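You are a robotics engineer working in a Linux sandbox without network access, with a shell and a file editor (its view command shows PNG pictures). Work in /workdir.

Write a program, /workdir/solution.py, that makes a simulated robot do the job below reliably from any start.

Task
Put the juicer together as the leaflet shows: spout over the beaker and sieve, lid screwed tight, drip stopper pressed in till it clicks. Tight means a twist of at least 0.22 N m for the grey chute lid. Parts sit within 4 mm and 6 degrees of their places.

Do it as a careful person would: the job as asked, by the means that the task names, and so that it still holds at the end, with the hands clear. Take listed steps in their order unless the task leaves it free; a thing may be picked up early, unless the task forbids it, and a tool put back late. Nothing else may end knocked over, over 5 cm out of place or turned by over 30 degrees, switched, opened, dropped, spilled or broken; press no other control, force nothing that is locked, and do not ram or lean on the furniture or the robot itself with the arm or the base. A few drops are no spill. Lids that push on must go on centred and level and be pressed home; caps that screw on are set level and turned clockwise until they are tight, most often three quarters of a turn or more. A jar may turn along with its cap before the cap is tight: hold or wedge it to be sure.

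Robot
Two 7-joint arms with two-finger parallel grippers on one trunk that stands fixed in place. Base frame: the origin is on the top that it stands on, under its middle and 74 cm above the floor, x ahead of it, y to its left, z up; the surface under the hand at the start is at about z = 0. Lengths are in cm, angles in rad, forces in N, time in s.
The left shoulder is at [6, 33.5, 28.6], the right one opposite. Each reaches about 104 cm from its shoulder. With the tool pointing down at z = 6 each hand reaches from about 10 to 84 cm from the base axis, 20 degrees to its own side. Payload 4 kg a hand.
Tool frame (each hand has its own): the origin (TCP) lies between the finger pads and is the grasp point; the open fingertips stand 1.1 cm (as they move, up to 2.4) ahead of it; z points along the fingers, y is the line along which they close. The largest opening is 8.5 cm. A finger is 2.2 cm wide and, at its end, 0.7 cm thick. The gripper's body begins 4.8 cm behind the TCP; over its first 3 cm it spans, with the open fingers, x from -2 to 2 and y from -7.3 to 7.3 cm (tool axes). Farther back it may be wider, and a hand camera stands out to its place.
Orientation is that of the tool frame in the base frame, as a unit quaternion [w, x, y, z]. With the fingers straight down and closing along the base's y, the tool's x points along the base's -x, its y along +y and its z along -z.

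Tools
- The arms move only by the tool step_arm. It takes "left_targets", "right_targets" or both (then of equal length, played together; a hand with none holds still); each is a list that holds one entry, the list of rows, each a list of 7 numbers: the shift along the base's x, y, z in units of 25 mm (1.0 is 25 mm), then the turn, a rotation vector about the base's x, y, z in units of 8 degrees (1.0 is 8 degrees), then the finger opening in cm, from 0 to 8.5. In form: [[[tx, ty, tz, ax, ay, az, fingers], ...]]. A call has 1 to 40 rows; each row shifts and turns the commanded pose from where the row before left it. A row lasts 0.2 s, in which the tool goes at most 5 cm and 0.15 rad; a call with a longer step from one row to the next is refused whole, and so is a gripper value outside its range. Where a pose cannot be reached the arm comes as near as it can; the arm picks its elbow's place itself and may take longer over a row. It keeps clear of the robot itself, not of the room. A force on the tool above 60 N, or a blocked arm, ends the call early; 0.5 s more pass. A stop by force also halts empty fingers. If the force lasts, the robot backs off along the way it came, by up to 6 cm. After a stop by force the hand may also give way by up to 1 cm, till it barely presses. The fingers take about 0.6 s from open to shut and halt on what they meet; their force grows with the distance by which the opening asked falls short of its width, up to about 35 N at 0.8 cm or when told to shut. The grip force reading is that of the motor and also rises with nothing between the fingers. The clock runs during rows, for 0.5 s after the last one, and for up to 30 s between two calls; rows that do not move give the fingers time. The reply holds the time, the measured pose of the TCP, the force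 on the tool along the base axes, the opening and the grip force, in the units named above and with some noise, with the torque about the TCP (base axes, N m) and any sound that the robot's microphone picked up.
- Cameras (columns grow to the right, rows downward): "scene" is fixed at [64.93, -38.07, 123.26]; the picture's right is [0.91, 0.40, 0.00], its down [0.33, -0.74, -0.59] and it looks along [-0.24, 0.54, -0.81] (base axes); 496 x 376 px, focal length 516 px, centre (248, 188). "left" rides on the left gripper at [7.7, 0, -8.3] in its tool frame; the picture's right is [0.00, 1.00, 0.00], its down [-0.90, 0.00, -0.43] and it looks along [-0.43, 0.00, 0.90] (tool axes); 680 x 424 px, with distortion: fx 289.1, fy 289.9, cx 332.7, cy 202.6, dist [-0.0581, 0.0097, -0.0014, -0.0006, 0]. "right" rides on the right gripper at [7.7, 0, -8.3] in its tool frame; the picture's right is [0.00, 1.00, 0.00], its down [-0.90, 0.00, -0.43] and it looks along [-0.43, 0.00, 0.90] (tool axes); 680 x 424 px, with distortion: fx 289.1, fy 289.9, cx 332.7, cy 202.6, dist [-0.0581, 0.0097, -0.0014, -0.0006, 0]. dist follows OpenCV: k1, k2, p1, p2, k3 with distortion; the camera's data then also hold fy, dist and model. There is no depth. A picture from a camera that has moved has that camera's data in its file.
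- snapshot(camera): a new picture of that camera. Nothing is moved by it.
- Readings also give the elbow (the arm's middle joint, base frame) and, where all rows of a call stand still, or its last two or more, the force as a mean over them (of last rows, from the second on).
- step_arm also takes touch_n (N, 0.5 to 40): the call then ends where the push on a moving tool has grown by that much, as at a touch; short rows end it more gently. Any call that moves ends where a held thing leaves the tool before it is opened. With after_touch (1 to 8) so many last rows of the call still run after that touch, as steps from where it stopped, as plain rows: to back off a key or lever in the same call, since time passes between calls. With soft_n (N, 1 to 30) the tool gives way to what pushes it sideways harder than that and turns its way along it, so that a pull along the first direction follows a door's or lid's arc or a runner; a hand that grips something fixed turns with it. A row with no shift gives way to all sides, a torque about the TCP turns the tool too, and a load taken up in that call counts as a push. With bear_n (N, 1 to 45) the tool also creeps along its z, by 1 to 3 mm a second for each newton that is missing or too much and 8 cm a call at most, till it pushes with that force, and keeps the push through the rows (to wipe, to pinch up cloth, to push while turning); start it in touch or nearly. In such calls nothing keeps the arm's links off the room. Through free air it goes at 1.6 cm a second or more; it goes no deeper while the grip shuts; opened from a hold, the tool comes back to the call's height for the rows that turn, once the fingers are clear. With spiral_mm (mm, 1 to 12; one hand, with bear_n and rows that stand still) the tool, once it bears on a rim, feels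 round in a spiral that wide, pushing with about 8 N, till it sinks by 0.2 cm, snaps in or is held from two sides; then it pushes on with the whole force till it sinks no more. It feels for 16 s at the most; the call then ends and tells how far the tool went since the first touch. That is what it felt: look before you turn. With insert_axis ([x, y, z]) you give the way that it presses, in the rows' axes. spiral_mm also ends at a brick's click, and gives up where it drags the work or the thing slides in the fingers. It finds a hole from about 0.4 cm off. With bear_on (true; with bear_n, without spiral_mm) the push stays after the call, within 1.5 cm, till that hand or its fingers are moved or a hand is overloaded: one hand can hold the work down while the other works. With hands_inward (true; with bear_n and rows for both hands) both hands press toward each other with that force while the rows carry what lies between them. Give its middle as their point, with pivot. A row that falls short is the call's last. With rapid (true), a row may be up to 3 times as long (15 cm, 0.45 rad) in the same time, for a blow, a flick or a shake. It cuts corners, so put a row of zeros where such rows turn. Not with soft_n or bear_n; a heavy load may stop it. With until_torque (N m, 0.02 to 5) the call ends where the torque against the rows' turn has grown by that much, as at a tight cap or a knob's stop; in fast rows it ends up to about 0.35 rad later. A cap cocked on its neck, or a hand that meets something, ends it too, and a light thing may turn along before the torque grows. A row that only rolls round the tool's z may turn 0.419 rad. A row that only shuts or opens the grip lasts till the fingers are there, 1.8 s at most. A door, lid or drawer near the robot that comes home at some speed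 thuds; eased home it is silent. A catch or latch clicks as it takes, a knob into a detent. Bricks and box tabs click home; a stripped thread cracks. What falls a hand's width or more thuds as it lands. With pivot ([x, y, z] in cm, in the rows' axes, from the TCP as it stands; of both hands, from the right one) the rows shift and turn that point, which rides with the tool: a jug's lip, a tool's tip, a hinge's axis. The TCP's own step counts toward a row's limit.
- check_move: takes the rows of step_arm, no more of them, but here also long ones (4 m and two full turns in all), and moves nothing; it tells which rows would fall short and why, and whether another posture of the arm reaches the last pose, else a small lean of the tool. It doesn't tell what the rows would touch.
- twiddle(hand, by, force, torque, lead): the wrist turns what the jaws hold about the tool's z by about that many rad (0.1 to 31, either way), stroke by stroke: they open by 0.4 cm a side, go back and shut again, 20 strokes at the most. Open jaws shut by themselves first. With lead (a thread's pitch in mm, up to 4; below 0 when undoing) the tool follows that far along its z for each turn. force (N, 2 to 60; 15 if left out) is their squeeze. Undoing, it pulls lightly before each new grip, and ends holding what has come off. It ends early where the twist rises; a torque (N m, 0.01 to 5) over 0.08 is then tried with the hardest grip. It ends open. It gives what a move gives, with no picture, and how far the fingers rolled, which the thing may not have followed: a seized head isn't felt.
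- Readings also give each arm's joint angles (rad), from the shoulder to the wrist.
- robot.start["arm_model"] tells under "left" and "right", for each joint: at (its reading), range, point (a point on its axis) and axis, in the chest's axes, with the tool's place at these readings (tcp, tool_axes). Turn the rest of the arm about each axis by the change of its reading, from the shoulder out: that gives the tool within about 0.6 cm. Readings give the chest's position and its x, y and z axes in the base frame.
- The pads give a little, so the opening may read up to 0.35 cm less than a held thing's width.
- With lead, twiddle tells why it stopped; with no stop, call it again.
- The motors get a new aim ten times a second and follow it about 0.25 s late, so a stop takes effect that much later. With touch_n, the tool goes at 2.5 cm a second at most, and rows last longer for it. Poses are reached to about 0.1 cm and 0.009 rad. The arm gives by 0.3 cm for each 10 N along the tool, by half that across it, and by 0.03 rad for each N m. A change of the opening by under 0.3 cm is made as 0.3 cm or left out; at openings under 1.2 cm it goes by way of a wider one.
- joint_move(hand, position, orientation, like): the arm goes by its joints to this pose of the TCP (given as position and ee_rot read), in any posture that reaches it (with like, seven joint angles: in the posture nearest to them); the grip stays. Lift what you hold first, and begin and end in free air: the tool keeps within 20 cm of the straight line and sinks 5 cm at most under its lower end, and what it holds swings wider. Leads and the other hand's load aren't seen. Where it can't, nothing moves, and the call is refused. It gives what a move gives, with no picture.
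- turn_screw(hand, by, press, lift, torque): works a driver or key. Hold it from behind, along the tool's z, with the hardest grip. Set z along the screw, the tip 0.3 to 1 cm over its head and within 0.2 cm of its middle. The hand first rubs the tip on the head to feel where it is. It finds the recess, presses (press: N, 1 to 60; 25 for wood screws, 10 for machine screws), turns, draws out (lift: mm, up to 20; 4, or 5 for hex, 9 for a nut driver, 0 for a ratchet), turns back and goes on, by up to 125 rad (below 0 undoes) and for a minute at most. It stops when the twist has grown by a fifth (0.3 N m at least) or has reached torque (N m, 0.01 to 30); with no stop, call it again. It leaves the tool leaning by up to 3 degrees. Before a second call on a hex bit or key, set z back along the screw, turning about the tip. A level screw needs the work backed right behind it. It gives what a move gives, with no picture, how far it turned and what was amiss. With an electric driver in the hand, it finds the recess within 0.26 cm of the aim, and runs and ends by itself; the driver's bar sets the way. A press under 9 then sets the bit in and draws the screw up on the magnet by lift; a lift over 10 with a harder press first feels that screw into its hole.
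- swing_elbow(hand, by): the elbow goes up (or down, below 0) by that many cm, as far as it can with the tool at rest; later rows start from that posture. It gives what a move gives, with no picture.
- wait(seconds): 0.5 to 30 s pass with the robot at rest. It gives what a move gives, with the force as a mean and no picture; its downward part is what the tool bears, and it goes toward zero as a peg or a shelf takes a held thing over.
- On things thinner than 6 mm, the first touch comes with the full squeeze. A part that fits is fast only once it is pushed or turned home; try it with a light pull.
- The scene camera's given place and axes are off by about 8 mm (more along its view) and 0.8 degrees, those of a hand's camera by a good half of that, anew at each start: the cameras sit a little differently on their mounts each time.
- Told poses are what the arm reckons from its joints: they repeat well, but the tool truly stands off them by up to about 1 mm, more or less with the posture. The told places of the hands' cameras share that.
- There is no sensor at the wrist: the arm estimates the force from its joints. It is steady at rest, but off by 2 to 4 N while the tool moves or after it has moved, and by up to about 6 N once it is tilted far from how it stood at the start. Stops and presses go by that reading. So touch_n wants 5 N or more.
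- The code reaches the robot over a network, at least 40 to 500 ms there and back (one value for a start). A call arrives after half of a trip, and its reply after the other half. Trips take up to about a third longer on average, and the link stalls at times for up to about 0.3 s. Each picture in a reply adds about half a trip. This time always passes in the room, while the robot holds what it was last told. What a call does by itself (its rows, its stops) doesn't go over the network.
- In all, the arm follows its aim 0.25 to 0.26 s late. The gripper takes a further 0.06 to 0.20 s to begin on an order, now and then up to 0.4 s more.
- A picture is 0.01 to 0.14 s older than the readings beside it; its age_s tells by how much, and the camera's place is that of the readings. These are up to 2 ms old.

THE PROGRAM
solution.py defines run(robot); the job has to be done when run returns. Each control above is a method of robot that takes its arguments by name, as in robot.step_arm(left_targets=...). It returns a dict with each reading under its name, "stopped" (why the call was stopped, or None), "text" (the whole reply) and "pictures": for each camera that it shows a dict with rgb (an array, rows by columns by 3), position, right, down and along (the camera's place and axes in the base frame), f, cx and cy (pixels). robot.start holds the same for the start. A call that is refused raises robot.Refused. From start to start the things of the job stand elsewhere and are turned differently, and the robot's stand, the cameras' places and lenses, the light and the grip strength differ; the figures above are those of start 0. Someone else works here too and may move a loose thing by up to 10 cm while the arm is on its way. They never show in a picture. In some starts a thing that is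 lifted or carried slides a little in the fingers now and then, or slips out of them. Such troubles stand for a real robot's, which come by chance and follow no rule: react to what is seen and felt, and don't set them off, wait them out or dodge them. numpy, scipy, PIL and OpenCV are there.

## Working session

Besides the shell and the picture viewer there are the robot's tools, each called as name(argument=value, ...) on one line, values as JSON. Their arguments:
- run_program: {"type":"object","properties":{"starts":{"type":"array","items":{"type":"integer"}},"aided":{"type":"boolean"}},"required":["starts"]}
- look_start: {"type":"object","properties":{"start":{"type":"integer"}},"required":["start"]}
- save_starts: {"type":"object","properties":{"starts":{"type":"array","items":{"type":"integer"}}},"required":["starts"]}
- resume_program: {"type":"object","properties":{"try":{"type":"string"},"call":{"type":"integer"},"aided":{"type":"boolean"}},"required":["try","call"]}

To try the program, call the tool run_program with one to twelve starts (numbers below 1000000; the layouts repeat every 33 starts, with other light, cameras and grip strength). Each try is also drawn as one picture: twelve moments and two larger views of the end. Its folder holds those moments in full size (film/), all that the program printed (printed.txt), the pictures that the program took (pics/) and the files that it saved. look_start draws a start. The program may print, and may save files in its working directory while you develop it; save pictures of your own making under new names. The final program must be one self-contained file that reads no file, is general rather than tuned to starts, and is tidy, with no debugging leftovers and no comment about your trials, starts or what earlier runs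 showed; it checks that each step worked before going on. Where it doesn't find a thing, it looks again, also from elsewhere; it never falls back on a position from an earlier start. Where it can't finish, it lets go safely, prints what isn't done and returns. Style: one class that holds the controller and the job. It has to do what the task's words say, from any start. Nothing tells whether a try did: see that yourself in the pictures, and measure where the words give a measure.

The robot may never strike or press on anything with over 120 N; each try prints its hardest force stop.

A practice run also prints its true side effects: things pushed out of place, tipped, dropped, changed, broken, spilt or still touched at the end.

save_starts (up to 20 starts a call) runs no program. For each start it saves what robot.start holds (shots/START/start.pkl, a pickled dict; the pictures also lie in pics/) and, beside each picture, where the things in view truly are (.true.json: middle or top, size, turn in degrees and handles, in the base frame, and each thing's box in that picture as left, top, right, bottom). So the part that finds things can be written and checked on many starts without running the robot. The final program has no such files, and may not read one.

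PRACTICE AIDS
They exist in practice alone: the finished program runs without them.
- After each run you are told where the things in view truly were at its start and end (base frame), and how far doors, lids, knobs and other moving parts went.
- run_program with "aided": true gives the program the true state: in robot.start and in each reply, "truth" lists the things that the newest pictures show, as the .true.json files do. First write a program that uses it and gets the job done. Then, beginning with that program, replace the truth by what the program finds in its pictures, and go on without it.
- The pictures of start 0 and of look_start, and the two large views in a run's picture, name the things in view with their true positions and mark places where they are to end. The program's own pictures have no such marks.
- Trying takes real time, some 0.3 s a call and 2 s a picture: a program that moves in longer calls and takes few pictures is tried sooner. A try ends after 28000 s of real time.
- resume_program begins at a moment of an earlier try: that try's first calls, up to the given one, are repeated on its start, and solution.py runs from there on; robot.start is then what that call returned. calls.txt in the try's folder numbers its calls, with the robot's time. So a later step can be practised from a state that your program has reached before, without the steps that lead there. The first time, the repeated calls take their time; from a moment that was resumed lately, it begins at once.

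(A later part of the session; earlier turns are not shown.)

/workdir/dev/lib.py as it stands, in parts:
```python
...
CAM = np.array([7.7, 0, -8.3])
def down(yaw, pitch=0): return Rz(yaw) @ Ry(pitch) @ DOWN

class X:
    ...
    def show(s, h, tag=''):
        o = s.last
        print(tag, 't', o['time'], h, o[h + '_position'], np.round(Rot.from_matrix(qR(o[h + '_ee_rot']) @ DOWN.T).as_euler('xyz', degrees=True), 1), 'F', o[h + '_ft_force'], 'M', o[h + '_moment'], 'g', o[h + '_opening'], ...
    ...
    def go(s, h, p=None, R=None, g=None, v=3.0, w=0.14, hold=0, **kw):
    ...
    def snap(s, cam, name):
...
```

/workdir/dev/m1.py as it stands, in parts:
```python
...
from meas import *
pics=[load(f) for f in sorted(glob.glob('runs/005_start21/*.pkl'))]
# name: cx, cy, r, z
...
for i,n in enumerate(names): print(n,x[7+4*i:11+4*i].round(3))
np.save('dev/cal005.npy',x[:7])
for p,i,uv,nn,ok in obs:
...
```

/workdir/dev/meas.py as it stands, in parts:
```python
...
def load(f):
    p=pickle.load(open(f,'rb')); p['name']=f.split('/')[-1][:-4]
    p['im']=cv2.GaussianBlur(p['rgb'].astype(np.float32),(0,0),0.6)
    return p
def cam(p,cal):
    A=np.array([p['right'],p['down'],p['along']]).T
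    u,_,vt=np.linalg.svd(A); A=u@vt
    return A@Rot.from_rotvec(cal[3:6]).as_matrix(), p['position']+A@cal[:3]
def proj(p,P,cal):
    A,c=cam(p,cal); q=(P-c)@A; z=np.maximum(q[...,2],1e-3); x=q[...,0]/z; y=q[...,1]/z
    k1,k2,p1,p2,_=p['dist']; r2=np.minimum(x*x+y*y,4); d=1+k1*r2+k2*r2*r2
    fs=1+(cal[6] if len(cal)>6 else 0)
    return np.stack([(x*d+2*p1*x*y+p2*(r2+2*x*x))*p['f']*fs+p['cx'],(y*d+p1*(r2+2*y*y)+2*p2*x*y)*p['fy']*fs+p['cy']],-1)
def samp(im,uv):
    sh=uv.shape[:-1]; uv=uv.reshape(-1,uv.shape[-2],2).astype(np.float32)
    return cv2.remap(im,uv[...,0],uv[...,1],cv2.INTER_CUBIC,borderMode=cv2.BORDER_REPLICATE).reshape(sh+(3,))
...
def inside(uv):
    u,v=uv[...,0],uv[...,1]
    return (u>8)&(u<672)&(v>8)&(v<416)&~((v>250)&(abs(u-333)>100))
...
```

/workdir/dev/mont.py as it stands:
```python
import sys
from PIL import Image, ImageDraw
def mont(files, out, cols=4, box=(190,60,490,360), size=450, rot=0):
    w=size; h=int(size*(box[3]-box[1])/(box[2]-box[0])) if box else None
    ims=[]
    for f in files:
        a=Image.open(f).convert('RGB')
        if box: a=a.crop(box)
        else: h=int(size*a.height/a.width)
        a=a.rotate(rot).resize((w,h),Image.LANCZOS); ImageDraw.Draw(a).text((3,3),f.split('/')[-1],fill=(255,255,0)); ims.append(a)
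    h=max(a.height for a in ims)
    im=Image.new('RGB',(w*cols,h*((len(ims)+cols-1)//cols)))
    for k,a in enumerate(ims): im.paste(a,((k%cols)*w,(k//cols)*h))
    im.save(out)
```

```bash
cd /workdir && cat > dev/m2.py <<'EOF'
import sys; sys.path.insert(0,'dev')
from meas import *
from scipy.ndimage import maximum_filter
pics=[load(f) for f in sorted(glob.glob('runs/005_start21/*.pkl'))]
cal=np.load('dev/cal005.npy')
C={'beaker':(41,17.5,3.3,9.8),'cup':(41.7,51.7,3.3,9.8),'sieve':(41,26.5,3.3,4.5),'seal':(41,33.5,2.2,3),'stopper':(41,39.5,1.6,4.2),'wiper':(33,70.5,5.3,7.5),'hopper':(33.9,58.3,4.7,5.6),'bowl':(20,6.5,5.9,7.5),'lid':(20.68,57.8,6.2,9.5),
 'pusher':(21.5,69.5,2.7,10.2),'auger':(32.5,10.5,2.8,7.2),'basket':(38.7,-1.6,4.7,8.5),'base':(23.5,35,6.5,16),'ringO':(23.5,25.2,3.5,2.5),'ringB':(23.5,45.2,3.5,2.5)}
tiles=[]
for n in sys.argv[1:]:
    cx,cy,R,Z=C[n]; st=0.025
    rs=np.arange(.2,R,st); zs=np.arange(.6,Z,st); a=np.arange(36)*np.pi/18
    acc=np.zeros((len(zs),len(rs))); cnt=acc+1e-6; used=[]
    for p in pics:
        c=np.array([cx,cy,Z*.6]); d=np.linalg.norm(c-p['position']); uv=proj(p,c,cal)
        if d>33 or not inside(uv) or abs(uv[0]-333)>190 or uv[1]<40: continue
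        used.append(p['name'])
        P=np.stack(np.broadcast_arrays(cx+rs[None,:,None]*np.cos(a),cy+rs[None,:,None]*np.sin(a),zs[:,None,None]),-1); T=np.stack([-np.sin(a),np.cos(a),0*a],1)
        uv=proj(p,P,cal); t=proj(p,P+.01*T,cal)-uv; t/=np.linalg.norm(t,axis=-1,keepdims=True); nn=np.stack([t[...,1],-t[...,0]],-1)
        f=lambda s: samp(p['im'],(uv+s*nn).reshape(len(zs),-1,2)).reshape(uv.shape[:-1]+(3,))
        v=[f(s) for s in(-1.5,-.5,.5,1.5)]; g=[np.linalg.norm(v[i+1]-v[i],axis=-1) for i in range(3)]
        e=np.maximum(g[1]-.5*(g[0]+g[2])-abs(g[0]-g[2])*.5,0); e=e/(e+1.5)
        acc+=e.mean(-1); cnt+=1
    m=acc/cnt; pk=np.argwhere((m==maximum_filter(m,7))&(m>.3*m.max()))
    pk=sorted(pk,key=lambda k:-m[k[0],k[1]])[:12]
    print(n,len(used),[(round(float(rs[j]),2),round(float(zs[i]),2),round(float(m[i,j]),2)) for i,j in pk])
    im=cv2.applyColorMap((np.clip(m/m.max(),0,1)[::-1]*255).astype(np.uint8),cv2.COLORMAP_INFERNO); im=cv2.resize(im,None,fx=1.5,fy=1.5)
    for z in range(1,int(Z)+1): cv2.putText(im,'-%d'%z,(0,int((zs[-1]-z)/st*1.5)+4),0,.4,(255,255,255))
    for r in range(1,int(R)+1): cv2.putText(im,'|%d'%r,(int((r-.2)/st*1.5)-2,im.shape[0]-3),0,.4,(255,255,255))
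    cv2.putText(im,n,(20,12),0,.5,(255,255,255)); tiles.append(im)
H=max(t.shape[0] for t in tiles)
cv2.imwrite('pics/a.png',np.hstack([cv2.copyMakeBorder(t,H-t.shape[0],0,0,4,0) for t in tiles]))
EOF
time python3 dev/m2.py beaker cup sieve seal stopper wiper hopper pusher auger; cp pics/a.png pics/b.png;  python3 dev/m2.py bowl lid basket base ringO ringB
```

```text
beaker 4 [(2.67, 9.3, 0.51), (2.9, 9.33, 0.36), (2.9, 9.18, 0.3), (2.47, 0.85, 0.26), (2.15, 3.98, 0.22), (1.97, 5.78, 0.21), (2.1, 4.48, 0.21), (2.22, 3.25, 0.2), (2.07, 4.78, 0.2), (2.17, 3.68, 0.2), (2.0, 5.45, 0.2), (2.17, 3.85, 0.2)]
cup 5 [(2.9, 9.33, 0.36), (2.7, 9.33, 0.33), (2.87, 9.55, 0.24), (2.57, 1.03, 0.22), (2.47, 0.73, 0.22), (2.6, 9.65, 0.21), (2.97, 8.98, 0.21), (2.4, 1.38, 0.21), (1.82, 7.4, 0.21), (1.92, 6.45, 0.2), (2.0, 5.5, 0.2), (1.95, 6.03, 0.2)]
sieve 4 [(2.95, 3.83, 0.71), (2.65, 3.8, 0.65), (2.12, 3.0, 0.63), (0.97, 0.98, 0.54), (1.15, 0.98, 0.52), (0.72, 1.0, 0.48), (0.55, 1.03, 0.46), (1.8, 1.03, 0.44), (3.0, 3.58, 0.43), (1.57, 1.15, 0.43), (1.37, 0.98, 0.42), (0.32, 0.98, 0.41)]
seal 7 [(1.8, 2.18, 0.63), (1.15, 2.08, 0.48), (1.8, 0.93, 0.34), (1.12, 1.08, 0.23), (1.25, 1.78, 0.22), (0.7, 1.38, 0.2), (1.4, 1.9, 0.2), (1.57, 0.7, 0.2), (1.85, 1.6, 0.19), (1.42, 0.62, 0.19)]
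stopper 6 [(0.8, 3.53, 0.51), (1.2, 2.08, 0.37), (0.85, 2.1, 0.36), (1.2, 0.9, 0.35), (0.72, 1.73, 0.19), (1.2, 1.75, 0.18), (0.9, 2.45, 0.17), (0.2, 1.33, 0.17), (1.32, 2.48, 0.17), (0.77, 0.95, 0.16), (1.2, 2.38, 0.16), (0.85, 1.13, 0.16)]
wiper 6 [(4.42, 6.93, 0.54), (4.87, 6.93, 0.5), (4.45, 1.4, 0.38), (4.45, 5.73, 0.35), (4.42, 0.95, 0.34), (4.85, 1.4, 0.33), (4.6, 0.62, 0.32), (4.95, 1.08, 0.3), (4.27, 1.25, 0.29), (4.97, 1.23, 0.28), (4.22, 1.83, 0.26), (4.57, 1.13, 0.25)]
hopper 6 [(4.3, 5.1, 0.65), (1.87, 2.38, 0.56), (4.05, 5.1, 0.5), (4.27, 4.03, 0.34), (4.07, 4.2, 0.32), (4.35, 4.85, 0.31), (4.4, 4.63, 0.31), (2.42, 2.45, 0.29), (2.62, 0.78, 0.28), (4.22, 5.48, 0.26), (4.55, 4.75, 0.26), (1.97, 1.35, 0.26)]
pusher 5 [(2.25, 5.88, 0.43), (1.37, 9.45, 0.4), (1.05, 9.68, 0.36), (1.32, 9.58, 0.36), (1.17, 9.68, 0.31), (2.27, 5.53, 0.3), (1.75, 1.03, 0.3), (1.27, 5.78, 0.28), (1.37, 5.88, 0.27), (1.45, 8.3, 0.26), (1.42, 8.78, 0.26), (1.85, 9.88, 0.26)]
auger 8 [(0.8, 6.58, 0.47), (0.67, 6.68, 0.38), (1.2, 4.68, 0.38), (2.35, 2.7, 0.35), (2.4, 2.28, 0.32), (0.75, 4.65, 0.3), (2.4, 2.05, 0.29), (2.4, 1.95, 0.29), (2.27, 3.3, 0.28), (2.25, 3.13, 0.28), (2.05, 3.73, 0.27), (2.05, 0.93, 0.25)]
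bowl 3 [(5.4, 6.88, 0.71), (0.57, 3.08, 0.68), (5.0, 6.73, 0.6), (1.1, 3.08, 0.56), (0.6, 2.03, 0.49), (0.52, 4.93, 0.47), (0.57, 3.53, 0.44), (5.2, 6.63, 0.44), (5.15, 6.93, 0.44), (0.6, 2.33, 0.43), (5.5, 6.5, 0.43), (0.52, 5.18, 0.43)]
lid 5 [(1.87, 8.9, 0.87), (5.85, 4.5, 0.72), (2.3, 8.9, 0.67), (2.27, 4.45, 0.35), (1.57, 8.25, 0.3), (1.9, 4.1, 0.3), (1.55, 8.68, 0.3), (1.65, 7.38, 0.3), (5.72, 5.05, 0.29), (2.35, 8.58, 0.29), (5.75, 4.93, 0.28), (4.9, 8.45, 0.28)]
basket 2 [(1.85, 1.28, 0.42), (1.87, 1.15, 0.39), (3.07, 1.25, 0.38), (3.05, 2.3, 0.38), (3.07, 2.63, 0.38), (4.32, 7.78, 0.37), (0.28, 5.68, 0.36), (3.4, 2.63, 0.36), (3.65, 3.35, 0.35), (3.7, 3.58, 0.35), (3.72, 3.93, 0.35), (3.82, 4.1, 0.35)]
base 5 [(0.35, 15.48, 0.57), (5.55, 10.58, 0.56), (0.52, 15.38, 0.5), (0.45, 10.7, 0.41), (0.52, 11.38, 0.39), (0.52, 10.98, 0.39), (0.65, 11.38, 0.39), (0.52, 14.75, 0.36), (0.38, 15.1, 0.35), (0.5, 15.8, 0.35), (5.65, 10.18, 0.34), (0.55, 10.33, 0.33)]
ringO 1 [(2.92, 1.4, 0.49), (3.05, 1.63, 0.46), (2.97, 1.93, 0.43), (3.07, 1.78, 0.41), (3.2, 1.78, 0.4), (2.67, 1.45, 0.4), (2.7, 1.6, 0.39), (3.05, 1.25, 0.37), (2.82, 1.25, 0.36), (2.82, 1.6, 0.35), (2.85, 1.8, 0.34), (3.2, 1.48, 0.34)]
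ringB 3 [(2.9, 1.9, 0.42), (2.8, 1.68, 0.41), (2.92, 1.5, 0.41), (3.0, 1.7, 0.41), (2.7, 1.88, 0.38), (2.67, 2.3, 0.3), (3.2, 2.13, 0.29), (2.5, 1.8, 0.26), (3.05, 2.38, 0.26), (2.7, 1.28, 0.25), (2.62, 1.15, 0.25), (2.92, 2.15, 0.25)]
real	0m17.454s
user	0m18.858s
sys	0m1.177s
```

View /workdir/pics/b.png

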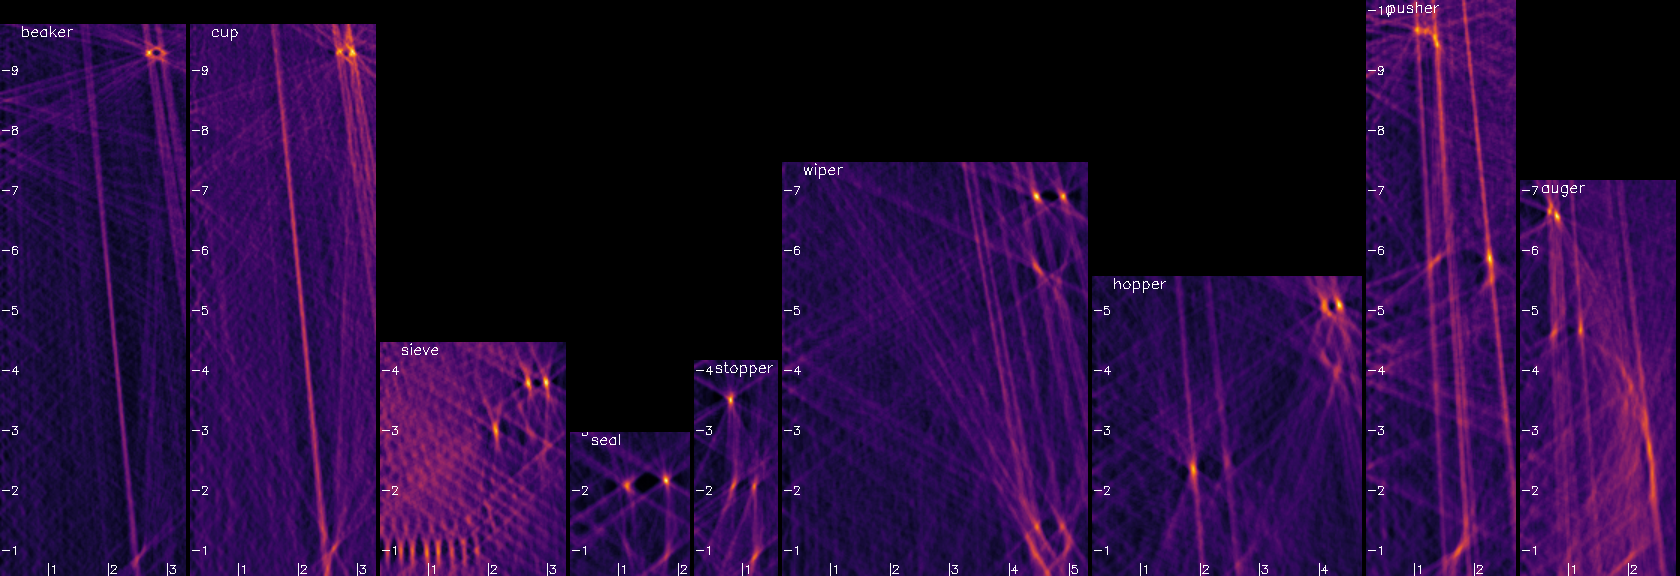

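```bash
cd /workdir && cat > dev/geom.py <<'EOF'
import math
from types import SimpleNamespace as Record

import cv2
import numpy as np
from scipy.spatial.transform import Rotation

UP = np.array([0.0, 0.0, 1.0])


# ---------------------------------------------------------------- poses

def turn(vector):
    return Rotation.from_rotvec(vector).as_matrix()


def rotvec(matrix):
    return Rotation.from_matrix(matrix[:3, :3]).as_rotvec()


def pose(position, rotation=None):
    out = np.eye(4)
    out[:3, 3] = position
    if rotation is not None:
        out[:3, :3] = rotation
    return out


def upright(position, yaw=0.0):
    return pose(position, turn(UP * math.radians(yaw)))


def inverse(frame):
    return pose(-frame[:3, 3] @ frame[:3, :3], frame[:3, :3].T)


def apply(frame, points):
    return np.asarray(points, float) @ frame[:3, :3].T + frame[:3, 3]


def nudged(frame, step):
    """The frame shifted by step[:3] and turned by step[3:], both in its own axes."""
    return frame @ pose(step[:3], turn(step[3:6]))


def shifted(frame, shift):
    return pose(frame[:3, 3] + shift, frame[:3, :3])


def unit(vectors):
    return vectors / (np.linalg.norm(vectors, axis=-1, keepdims=True) + 1e-12)


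def yaw_of(frame):
    return math.degrees(math.atan2(frame[1, 0] - frame[0, 1], frame[0, 0] + frame[1, 1]))


def tilt_of(frame):
    return math.degrees(math.acos(min(1.0, max(-1.0, frame[2, 2]))))


def wrapped(angle):
    return (angle + 180.0) % 360.0 - 180.0


# ---------------------------------------------------------------- shapes

def make_shape(lathes=(), boxes=(), step=0.3):
    """A solid of turned profiles (x, y, closed loop of (r, z)) and boxes, with its edges sampled."""
    cones, edges = [], []
    for x, y, loop in lathes:
        loop = np.array(loop, float)
        sides = unit(np.roll(loop, -1, 0) - loop)
        for i, (r, z) in enumerate(loop):
            r1, z1 = loop[(i + 1) % len(loop)]
            if max(r, r1) > 0:
                cones.append((x, y, r, z, r1, z1 + 1e-3 * (z1 == z)))
            if r > 0:
                count = max(20, int(2 * math.pi * r / step))
                angle = np.arange(count) * 2 * math.pi / count
                out = np.stack([np.cos(angle), np.sin(angle), 0 * angle], 1)
                normals = [dz * out - dr * UP for dr, dz in (sides[i - 1], sides[i])]
                edges.append(np.stack([out * r + (x, y, z), np.cross(UP, out), *normals], 1))
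    axes = np.eye(3)
    for box in np.reshape(boxes, (-1, 3, 2)):
        for a, b, c in ((0, 1, 2), (1, 2, 0), (2, 0, 1)):
            count = max(2, int((box[a, 1] - box[a, 0]) / step * 1.5))
            run = np.linspace(*box[a], count + 2)[1:-1, None] * axes[a]
            for i, j in ((0, 0), (0, 1), (1, 0), (1, 1)):
                points = run + box[b, i] * axes[b] + box[c, j] * axes[c]
                edges.append(np.stack(np.broadcast_arrays(
                    points, axes[a], axes[b] * (2 * i - 1), axes[c] * (2 * j - 1)), 1))
    edges = np.concatenate(edges)
    low, high = edges[:, 0].min(0), edges[:, 0].max(0)
    return Record(cones=np.reshape(cones, (-1, 6)), boxes=np.reshape(boxes, (-1, 3, 2)), edges=edges,
                  middle=(low + high) / 2, reach=np.linalg.norm(high - low) / 2, step=step)


def first_hit(shape, origins, rays):
    """How far along each ray the shape is met (inf where it is missed), in the shape's frame."""
    best = np.full(len(rays), np.inf)
    origins = np.broadcast_to(origins, rays.shape)
    near = np.linalg.norm(np.cross(shape.middle - origins, rays), axis=1) < shape.reach
    o, d = origins[near, None], rays[near, None]
    found = np.full(len(o), np.inf)
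    with np.errstate(divide="ignore", invalid="ignore"):
        if len(shape.cones):
            x, y, r0, z0, r1, z1 = shape.cones.T
            slope = (r1 - r0) / (z1 - z0)
            ox, oy, radius, grow = o[..., 0] - x, o[..., 1] - y, r0 + slope * (o[..., 2] - z0), slope * d[..., 2]
            a = d[..., 0] ** 2 + d[..., 1] ** 2 - grow ** 2
            b = ox * d[..., 0] + oy * d[..., 1] - radius * grow
            root = np.sqrt(b * b - a * (ox * ox + oy * oy - radius * radius))
            for t in ((-b - root) / a, (-b + root) / a):
                along = (o[..., 2] + t * d[..., 2] - z0) / (z1 - z0)
                found = np.minimum(found, np.where((t > 0) & (along >= 0) & (along <= 1), t, np.inf).min(1))
        if len(shape.boxes):
            t = (shape.boxes - o[..., None]) / d[..., None]
            enter, leave = t.min(3).max(2), t.max(3).min(2)
            found = np.minimum(found, np.where((enter < leave) & (leave > 0), np.maximum(enter, 0), np.inf).min(1))
    best[near] = found
    return best


def outline(shape, eye):
    """Points and tangents of the edges that an eye sees, and which of them are contours."""
    points, tangents, first, second = shape.edges.transpose(1, 0, 2)
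    sees_first, sees_second = ((eye - points) * first).sum(1) > 0, ((eye - points) * second).sum(1) > 0
    contour = sees_first != sees_second
    keep = contour | (sees_first & ((first * second).sum(1) < 0.6))
    points, tangents, contour = [points[keep]], [tangents[keep]], [contour[keep]]
    for x, y, r0, z0, r1, z1 in shape.cones:
        count = int(math.hypot(r1 - r0, z1 - z0) / shape.step * 1.5)
        cosine = (r0 - (r1 - r0) / (z1 - z0) * (z0 - eye[2])) / (math.hypot(eye[0] - x, eye[1] - y) + 1e-9)
        if count and abs(cosine) < 0.95:
            for side in (-1, 1):
                angle = math.atan2(eye[1] - y, eye[0] - x) + side * math.acos(cosine)
                out = np.array([math.cos(angle), math.sin(angle), 0.0])
                start, run = out * r0 + (x, y, z0), out * (r1 - r0) + UP * (z1 - z0)
                points.append(start + np.linspace(0, 1, count + 2)[1:-1, None] * run)
                tangents.append(np.tile(unit(run), (count, 1)))
                contour.append(np.ones(count, bool))
    points, tangents, contour = map(np.concatenate, (points, tangents, contour))
    rays = unit(eye - points)
    lifted = points + 0.06 * rays
    free = np.isinf(first_hit(shape, lifted, rays))
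    return points[free], tangents[free], contour[free]
EOF
cat > dev/shapes0.py <<'EOF'
CUP=[(0,0),(2.6,0),(2.9,8.4),(2.69,8.4),(2.41,.35),(0,.35)]
def frame_boxes(o,i,z0,z1): return [(-o,o,i,o,z0,z1),(-o,o,-o,-i,z0,z1),(i,o,-i,i,z0,z1),(-o,-i,-i,i,z0,z1)]
def ring(r0,r1,z0,z1): return [(r0,z0),(r1,z0),(r1,z1),(r0,z1)]
S=dict(
beaker=make_shape([(0,0,CUP)]), cup=make_shape([(0,0,CUP)]),
sieve=make_shape([(0,0,[(0,0),(1.95,0),(2.3,1.9),(2.95,1.9),(2.95,2.9),(2.65,2.9),(2.65,2.1),(2.12,2.1),(1.8,.1),(0,.1)])]),
seal=make_shape([(0,0,ring(1.13,1.8,0,1.3))],step=.2),
stopper=make_shape([(0,0,[(0,0),(.4,0),(.4,.9),(.85,.9),(.85,2.15),(.78,2.33),(.6,2.4),(0,2.4)])],step=.15),
gate=make_shape(boxes=[(-1.3,1.3,-.6,.6,1.9,3.6),(-1.1,1.1,-.2,.2,0,1.9)],step=.2),
wiper=make_shape([(0,0,ring(4.42,4.88,4.8,6)),(0,0,ring(4.42,4.88,0,.5))]),
hopper=make_shape([(0,0,[(2.45,0),(2.7,0),(2.7,1.5),(4.3,3.1),(4.3,4.2),(4.05,4.2),(4.05,3.3),(2.42,1.52),(1.87,1.5),(1.87,1.25),(2.45,1.25)])]),
pusher=make_shape([(0,0,[(0,0),(1.72,0),(1.72,4.6),(2.25,4.6),(2.25,5),(1.4,5),(1.4,8.45),(1.3,8.7),(1.05,8.8),(0,8.8)])],step=.25),
auger=make_shape([(0,0,[(0,0),(2,0),(2.1,1.2),(2.1,2.6),(1.2,3.78),(.8,3.78),(.8,5.62),(.76,5.75),(.65,5.8),(0,5.8)])],step=.2),
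lid=make_shape([(0,0,[(5.55,0),(5.85,0),(5.85,3.6),(2.3,3.6),(2.3,8),(1.88,8),(1.88,3.3),(5.55,3.3)])]),
basket=make_shape([(0,0,[(1.87,0),(3.2,0),(4.1,5.6),(4.25,5.6),(4.25,7),(3.9,7),(3.9,5.6),(3.05,.35),(1.87,.35)])]),
bowl=make_shape([(0,0,[(.58,.8),(5.4,.8),(5.4,6),(5.05,6),(5.05,1.1),(1.05,1.1),(1.05,2.2),(.58,2.2)]),(0,-8.3,ring(.45,.9,2.6,3.6))],
   [(-1,1,-9.3,-5.3,1.8,2.6),(-1.7,1.7,5.2,7.6,1.2,3.6),(-1.3,1.3,7.6,8.3,1.2,3.6),(-1.7,1.7,8.3,8.7,1.2,3.6)]),
base=make_shape([(0,0,[(0,0),(6,0),(6,1.5),(5.65,9.3),(5.5,9.65),(5.2,9.8),(.5,9.8),(.5,14.45),(.38,14.6),(0,14.6)]),(0,-9.8,ring(2.72,3.02,.4,.8)),(0,10.2,ring(2.72,3.02,.4,.8))],frame_boxes(3.5,3.1,9.8,10.4)),
)
AT=dict(beaker=(41,17.5,.9),cup=(41.7,51.7,.9),sieve=(41,26.5,.9),seal=(41,33.5,.9),stopper=(41,39.5,1.2),gate=(41,45.3,.9),wiper=(33,70.5,.9),hopper=(33.9,58.3,.9),pusher=(21.5,69.5,.9),auger=(32.5,10.5,.9),lid=(20.68,57.8,.9),basket=(38.7,-1.6,.9),bowl=(20,6.5,.9),base=(23.5,35,.9))
EOF
cat > dev/m3.py <<'EOF'
import sys; sys.path.insert(0,'dev')
from meas import load,proj,cam
exec(open('dev/geom.py').read()); exec(open('dev/shapes0.py').read())
cal=np.load('dev/cal005.npy')
def tile(pn,n,size=480):
    p=load(f'runs/005_start21/{pn}.pkl'); F=upright(AT[n]); c=cam(p,cal)[1]
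    P,T,con=outline(S[n],apply(inverse(F),c)); uv=proj(p,apply(F,P),cal)
    m=(uv.min(0)+uv.max(0))/2; k=size/((uv.max(0)-uv.min(0)).max()*1.1+6)*(-1 if 'side' in pn else 1)
    M=np.array([[k,0,size/2-k*m[0]],[0,k,size/2-k*m[1]]])
    im=cv2.warpAffine(p['rgb'][:,:,::-1],M,(size,size),flags=cv2.INTER_CUBIC)
    for q,cc in zip(uv@M[:,:2].T+M[:,2],con): cv2.circle(im,tuple(int(round(a*16)) for a in q),14,(255,0,255) if cc else (255,200,0),-1,cv2.LINE_AA,4)
    cv2.putText(im,'%s %.1fpx/cm'%(n,abs(k)*289/np.linalg.norm(c-apply(F,S[n].middle))),(3,12),0,.45,(0,255,255)); return im
if __name__=='__main__':
    L=[a.split(':') for a in sys.argv[3:]]; cols=int(sys.argv[1]); t=[tile(a,b,int(sys.argv[2])) for a,b in L]
    while len(t)%cols: t.append(t[0]*0)
    cv2.imwrite('pics/a.png',np.vstack([np.hstack(t[i:i+cols]) for i in range(0,len(t),cols)]))
EOF
python3 dev/m3.py 4 420 side_beaker:beaker side_sieve:sieve side_stopper:seal side_stopper:stopper side_stopper:gate side_wiper:wiper side_hopper:hopper side_pusher:pusher side_auger:auger side_lid:lid side_basket:basket top_basket:basket; cp pics/a.png pics/b.png; python3 dev/m3.py 2 800 top_bowl:bowl side_bowl:bowl top_base:base side_base:base
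```

```text
(no output)
```

View /workdir/pics/b.png

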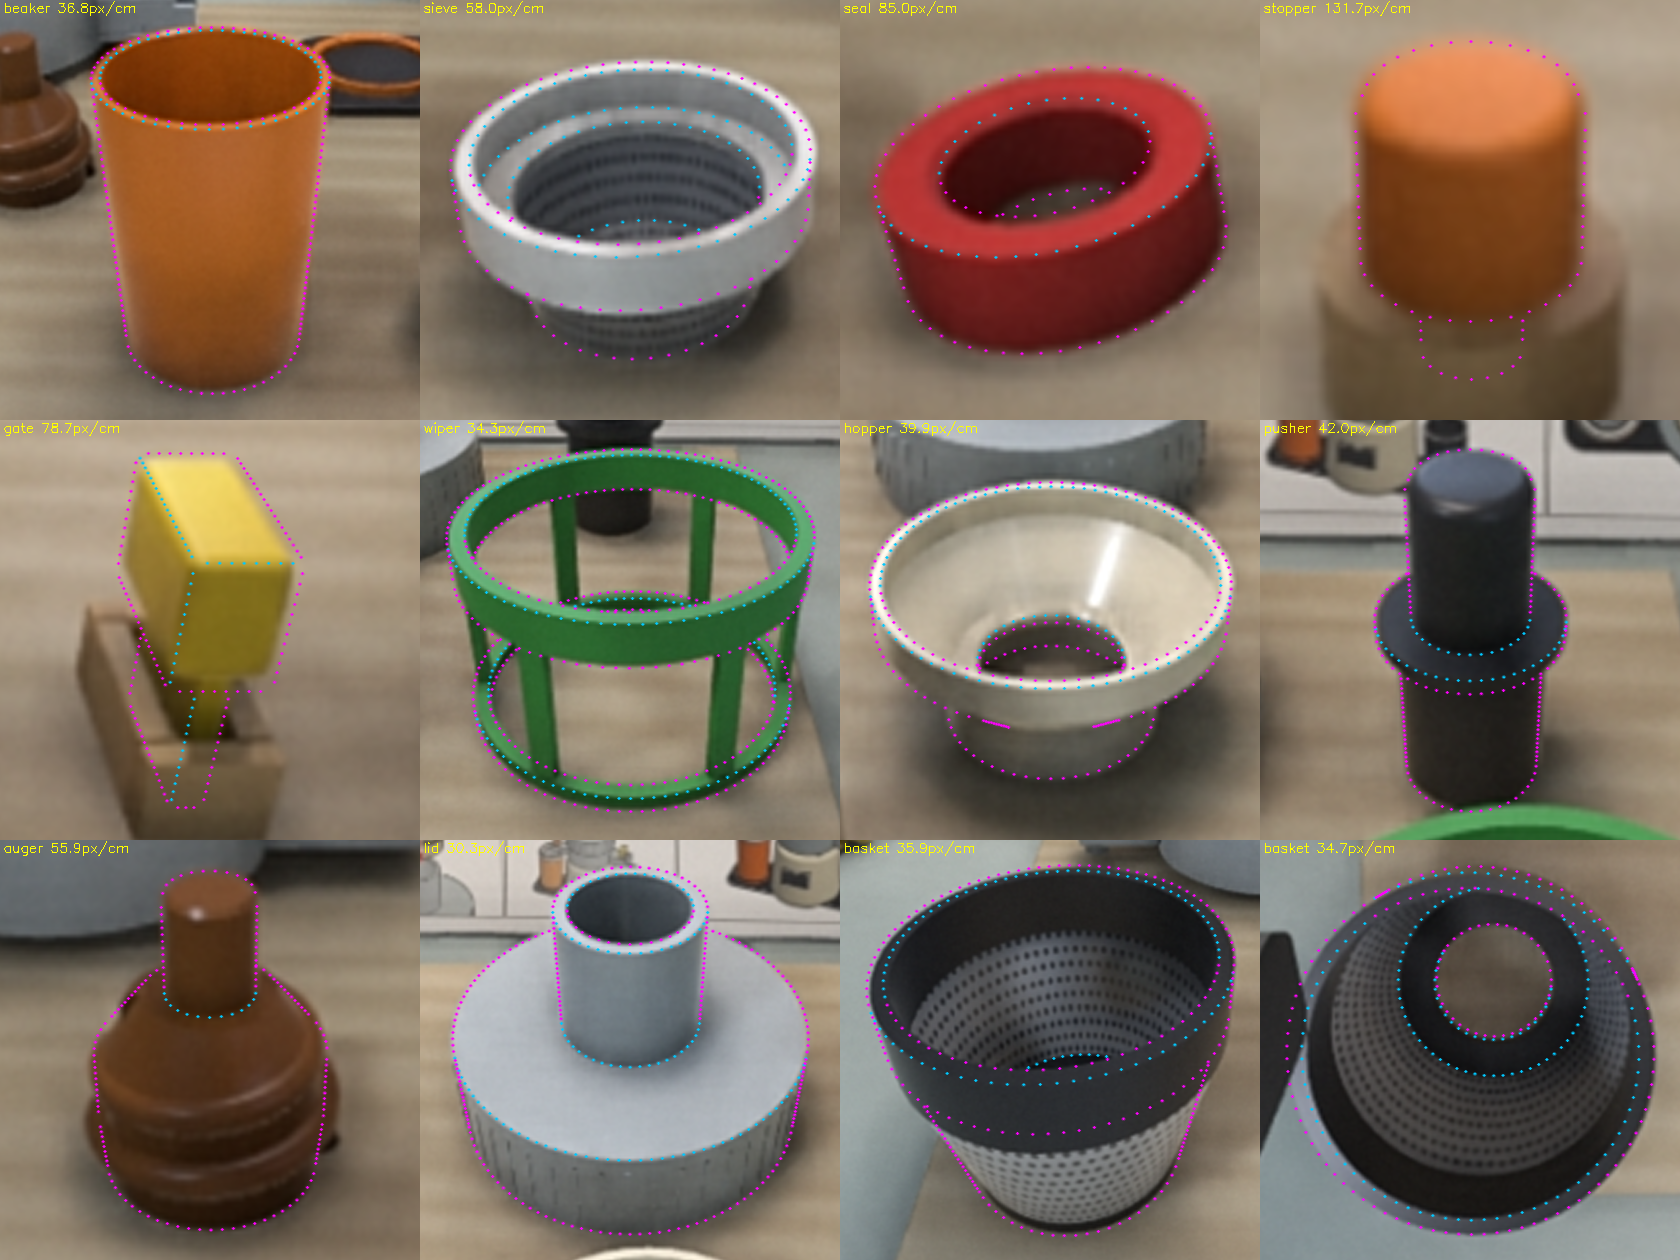

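View /workdir/pics/a.png

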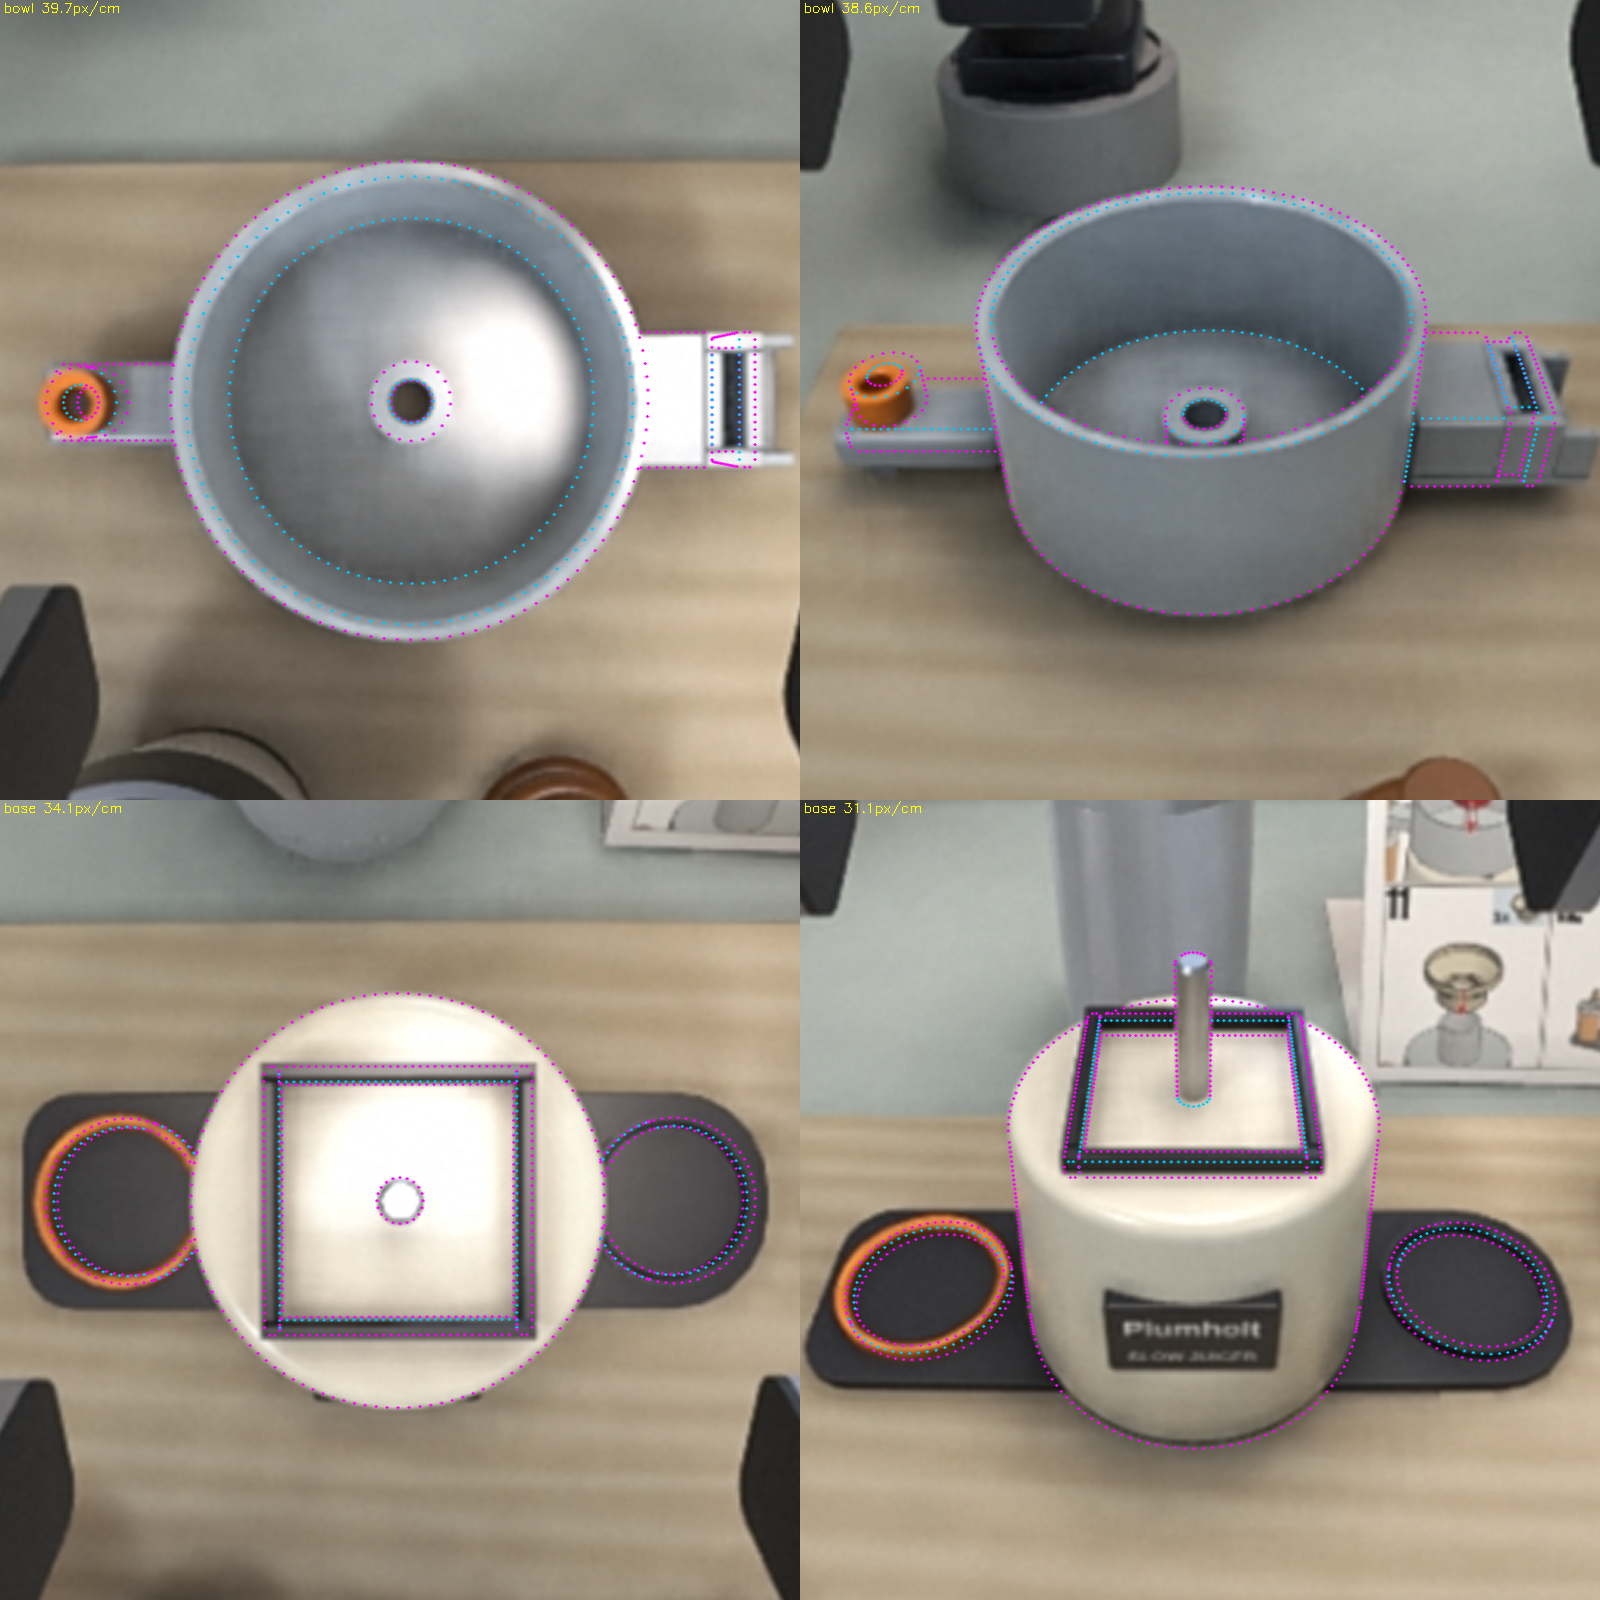

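```bash
cd /workdir && cat > dev/e3.py <<'EOF'
def run(robot):
    x = X(robot)
    def look(h, name, c, d, yaw, pitch):
        R = down(yaw, pitch); al = R @ np.array([-.43, 0, .9])
        p = np.array(c) - al * d - R @ CAM
        x.go(h, p, R, v=4.5); print(name, np.round(p - x.last[h + '_position'], 2), x.last[h + '_joint angles'], x.last['stopped']); x.snap(h, name)
    x.go('right', [35, -25, 35], v=4.5)
    x.go('left', [35, 45, 34], v=4.5)
    for yaw in (0, -60, -120, -180, -240, -290):
        for pitch in (20, -8):
            look('left', f'base_{-yaw}_{pitch}', (23.5, 35, 11), 21.5 if pitch > 0 else 24, yaw, pitch)
    x.go('left', [25, 15, 28], v=4.5)
    for yaw in (-270, -210, -150, -90, -30):
        for pitch in (20, -12):
            look('left', f'bowl_{-yaw}_{pitch}', (20, 6.5, 4), 20 if pitch > 0 else 22, yaw, pitch)
    x.go('left', [35, 5, 22], v=4.5)
    for yaw, pitch in ((-30, 20), (-90, -10), (-160, -10), (-230, 0)):
        look('left', f'basket_{-yaw}_{pitch}', (32.5, 3.5, 4), 21, yaw, pitch)
    x.go('left', [44, 40, 25], v=4.5)
    for yaw, pitch in ((-230, 10), (-160, -15), (-90, -20)):
        look('left', f'gate_{-yaw}_{pitch}', (41, 42, 3), 21, yaw, pitch)
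    # gripper silhouettes
    x.go('left', [60, 15, 28], down(-90), v=4.5)
    x.go('right', [40, -25, 35], down(0, -0), v=4.5)
    R = down(90 - 360 + 0, 0)
    x.go('right', R=down(-135)); x.go('right', R=down(-270))
    look('right', 'grip0', (60, 15, 32), 26, -270, -60)
    x.go('left', R=down(-180)); x.snap('right', 'grip1')
    x.go('left', R=down(-270)); x.snap('right', 'grip2'); x.snap('left', 'own85')
    for g in (6, 3.6, 1.7, 0.4):
        x.go('left', g=g, hold=3); x.show('left'); x.snap('right', f'grip_{int(g*10)}'); x.snap('left', f'own{int(g*10)}')
EOF
cat dev/lib.py dev/e3.py > solution.py
```

```text
(no output)
```

run_program(starts=[0])

```text
start 0: the program ran to its end; ended at 100 s after 86 calls; force stops 0; side effects: none; picture: runs/006_start0/film.png
truly, at the start (base frame, cm): orange beaker middle [41.0, 17.5, 5.1], turned 90.0 degrees; black pulp cup middle [41.7, 51.7, 5.1], turned 90.0 degrees; white sieve middle [41.0, 26.5, 2.4], turned 90.0 degrees; grey juicing bowl middle [20.0, 6.6, 3.9], turned 90.0 degrees; red seal middle [41.0, 33.5, 1.6], turned 90.0 degrees; green wiper ring middle [33.0, 70.5, 3.9], turned 90.0 degrees; strainer basket middle [32.5, 0.5, 4.4], turned 90.0 degrees; brown auger middle [32.5, 10.5, 3.8], turned 90.0 degrees; cream hopper middle [33.9, 58.3, 3.0], turned 90.0 degrees; black pusher middle [21.5, 69.5, 5.3], turned 90.0 degrees; yellow pulp gate middle [41.0, 45.3, 2.7], turned 90.0 degrees; grey chute lid middle [20.7, 57.8, 4.9], turned 90.0 degrees; orange drip stopper middle [41.0, 39.5, 2.4], turned 90.0 degrees; juicer base middle [23.5, 35.0, 8.2], turned 90.0 degrees; juicer board middle [29.5, 35.0, 1.1], turned 90.0 degrees
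truly, at the end (base frame, cm): orange beaker middle [41.0, 17.5, 5.1], turned 90.0 degrees; black pulp cup middle [34.5, 47.2, 5.1], turned 94.0 degrees; white sieve middle [41.0, 26.5, 2.4], turned 90.0 degrees; grey juicing bowl middle [20.0, 6.6, 3.9], turned 90.0 degrees; red seal middle [41.0, 33.5, 1.6], turned 90.0 degrees; green wiper ring middle [33.0, 70.5, 3.9], turned 90.0 degrees; strainer basket middle [32.5, 0.5, 4.4], turned 90.0 degrees; brown auger middle [32.5, 10.5, 3.8], turned 90.0 degrees; cream hopper middle [33.9, 58.3, 3.0], turned 90.0 degrees; black pusher middle [21.5, 69.5, 5.3], turned 90.0 degrees; yellow pulp gate middle [41.0, 45.3, 2.7], turned 90.0 degrees; grey chute lid middle [20.7, 57.8, 4.9], turned 90.0 degrees; orange drip stopper middle [41.0, 39.5, 2.4], turned 90.0 degrees
0 [-2.4  -1.09 -0.1 ] [0.843, 0.119, 0.131, 2.505, -0.651, 0.365, 1.166] None
bowl_270_-12 [-2.37 -0.99 -0.07] [1.421, 0.449, 0.325, 1.906, 0.012, 1.028, 0.171] None
bowl_210_20 [-2.35 -0.93 -0.06] [2.135, 0.178, 0.974, 2.508, 0.204, 0.318, -1.138] None
bowl_210_-12 [-2.35 -0.95 -0.1 ] [1.176, 0.473, 0.4, 1.873, -0.241, 1.1, -0.407] None
bowl_150_20 [-2.37 -0.96 -0.12] [2.002, 0.424, 0.843, 2.18, -0.026, 0.745, -1.984] None
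bowl_150_-12 [-2.39 -0.81 -0.05] [0.97, 0.335, 0.419, 2.11, -0.442, 0.927, -1.063] None
bowl_90_20 [-2.37 -0.94 -0.12] [1.733, 0.604, 0.883, 1.923, -0.325, 1.103, -2.557] None
bowl_90_-12 [-2.37 -0.94 -0.06] [1.449, 0.103, 0.873, 2.456, -0.59, 0.585, -1.944] None
bowl_30_20 [-2.47 -1.   -0.08] [1.59, 0.724, 1.161, 1.941, -0.679, 1.312, -3.018] None
bowl_30_-12 [-2.37 -0.94 -0.01] [2.503, 0.644, 1.92, 2.522, -0.935, 0.803, -2.829] None
basket_30_20 [-2.35 -0.92  0.01] [1.328, 0.942, 1.211, 1.543, -0.782, 1.576, -2.92] None
basket_90_-10 [-2.35 -0.96 -0.13] [1.281, 0.487, 1.0, 2.096, -0.834, 0.915, -1.621] None
basket_160_-10 [-2.39 -0.98 -0.04] [1.04, 0.63, 0.698, 1.714, -0.56, 1.189, -0.75] None
basket_230_0 [-2.37 -0.91  0.02] [1.14, 0.506, 0.475, 1.805, -0.223, 0.937, 0.014] None
gate_230_10 [-2.39 -0.99 -0.11] [0.065, 0.398, 0.56, 2.056, -0.483, 0.742, 1.401] None
gate_160_-15 [-2.35 -1.    0.  ] [0.229, 0.831, 0.888, 1.536, -0.522, 1.381, 0.136] None
gate_90_-20 [-2.39 -1.03 -0.1 ] [0.019, 0.836, 1.07, 1.754, -0.892, 1.475, -0.489] None
grip0 [-0.08 -0.03  0.04] [0.337, 0.648, 0.401, 1.286, -1.297, 1.473, -1.265] None
 t 94.6 left [62.35, 16.04, 28.02] [ -2.7  -2.3 106.3] F [-0.8, 0.0, -0.7] M [-0.1, -0.16, 0.04] g 6.05 0.1 q [0.618, 0.747, 0.71, 0.956, -0.405, 1.543, 1.23] None ["left joints allow a turn about the tool's z of: [2.094, -4.538]"]
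 t 96.5 left [62.35, 16.04, 28.02] [ -2.7  -2.3 106.3] F [-0.7, 0.0, -0.7] M [-0.08, -0.15, 0.05] g 3.64 0.1 q [0.618, 0.747, 0.71, 0.956, -0.405, 1.543, 1.23] None ["left joints allow a turn about the tool's z of: [2.094, -4.538]"]
 t 98.3 left [62.35, 16.03, 28.02] [ -2.7  -2.3 106.3] F [-0.7, 0.0, -0.7] M [-0.08, -0.15, 0.04] g 1.71 0.0 q [0.618, 0.747, 0.71, 0.956, -0.405, 1.543, 1.23] None ["left joints allow a turn about the tool's z of: [2.094, -4.538]"]
 t 100.0 left [62.35, 16.03, 28.02] [ -2.7  -2.3 106.3] F [-0.7, 0.0, -0.7] M [-0.08, -0.15, 0.05] g 0.49 0.1 q [0.618, 0.747, 0.71, 0.956, -0.407, 1.543, 1.23] None ["left joints allow a turn about the tool's z of: [2.094, -4.538]"]
```

```bash
cd /workdir && head -13 runs/006_start0/printed.txt; python3 -c "
import sys; sys.path.insert(0,'dev')
from mont import mont
d='runs/006_start0/'
mont([d+n+'.png' for n in 'grip0 grip1 grip2 grip_36 grip_17 grip_4'.split()],'pics/a.png',box=(203,53,463,313),size=520,cols=3)
"
```

```text
base_0_20 [0.04 0.03 0.01] [0.281, 0.133, 0.391, 2.107, -0.01, 1.26, -3.023] None
base_0_-8 [-1.1   0.01  0.34] [-0.162, -0.398, 0.007, 2.396, -0.01, 1.079, -2.967] None
base_60_20 [-1.07  0.02  0.35] [0.065, 0.126, -0.365, 2.168, 0.3, 1.225, -2.683] None
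base_60_-8 [-1.08  0.01  0.36] [0.024, -0.284, 0.363, 2.33, 0.038, 1.068, -1.785] None
base_120_20 [-1.12  0.03  0.39] [0.325, -0.211, -0.367, 2.459, 0.424, 0.991, -1.977] None
base_120_-8 [-1.09 -0.07  0.36] [0.574, -0.168, 0.808, 2.222, 0.08, 1.084, -0.86] None
base_180_20 [-2.32 -1.04 -0.2 ] [0.421, -0.534, 0.297, 2.527, 0.302, 0.857, -0.599] None
base_180_-8 [-2.32 -1.11 -0.13] [0.513, 0.073, 0.628, 2.053, 0.016, 1.215, -0.168] None
base_240_20 [-2.33 -0.98 -0.15] [0.646, -0.487, 0.955, 2.398, 0.134, 0.927, 0.96] None
base_240_-8 [-2.34 -0.96 -0.12] [0.675, -0.063, 0.396, 2.175, 0.199, 1.147, 0.393] None
base_290_20 [-2.31 -1.   -0.09] [1.237, -0.438, 1.452, 2.21, 0.175, 1.121, 1.719] None
base_290_-8 [-2.32 -0.98 -0.08] [0.913, -0.307, 0.374, 2.344, 0.342, 1.112, 0.925] None
bowl_270_20 [-2.4  -1.09 -0.1 ] [0.843, 0.119, 0.131, 2.505, -0.651, 0.365, 1.166] None
```

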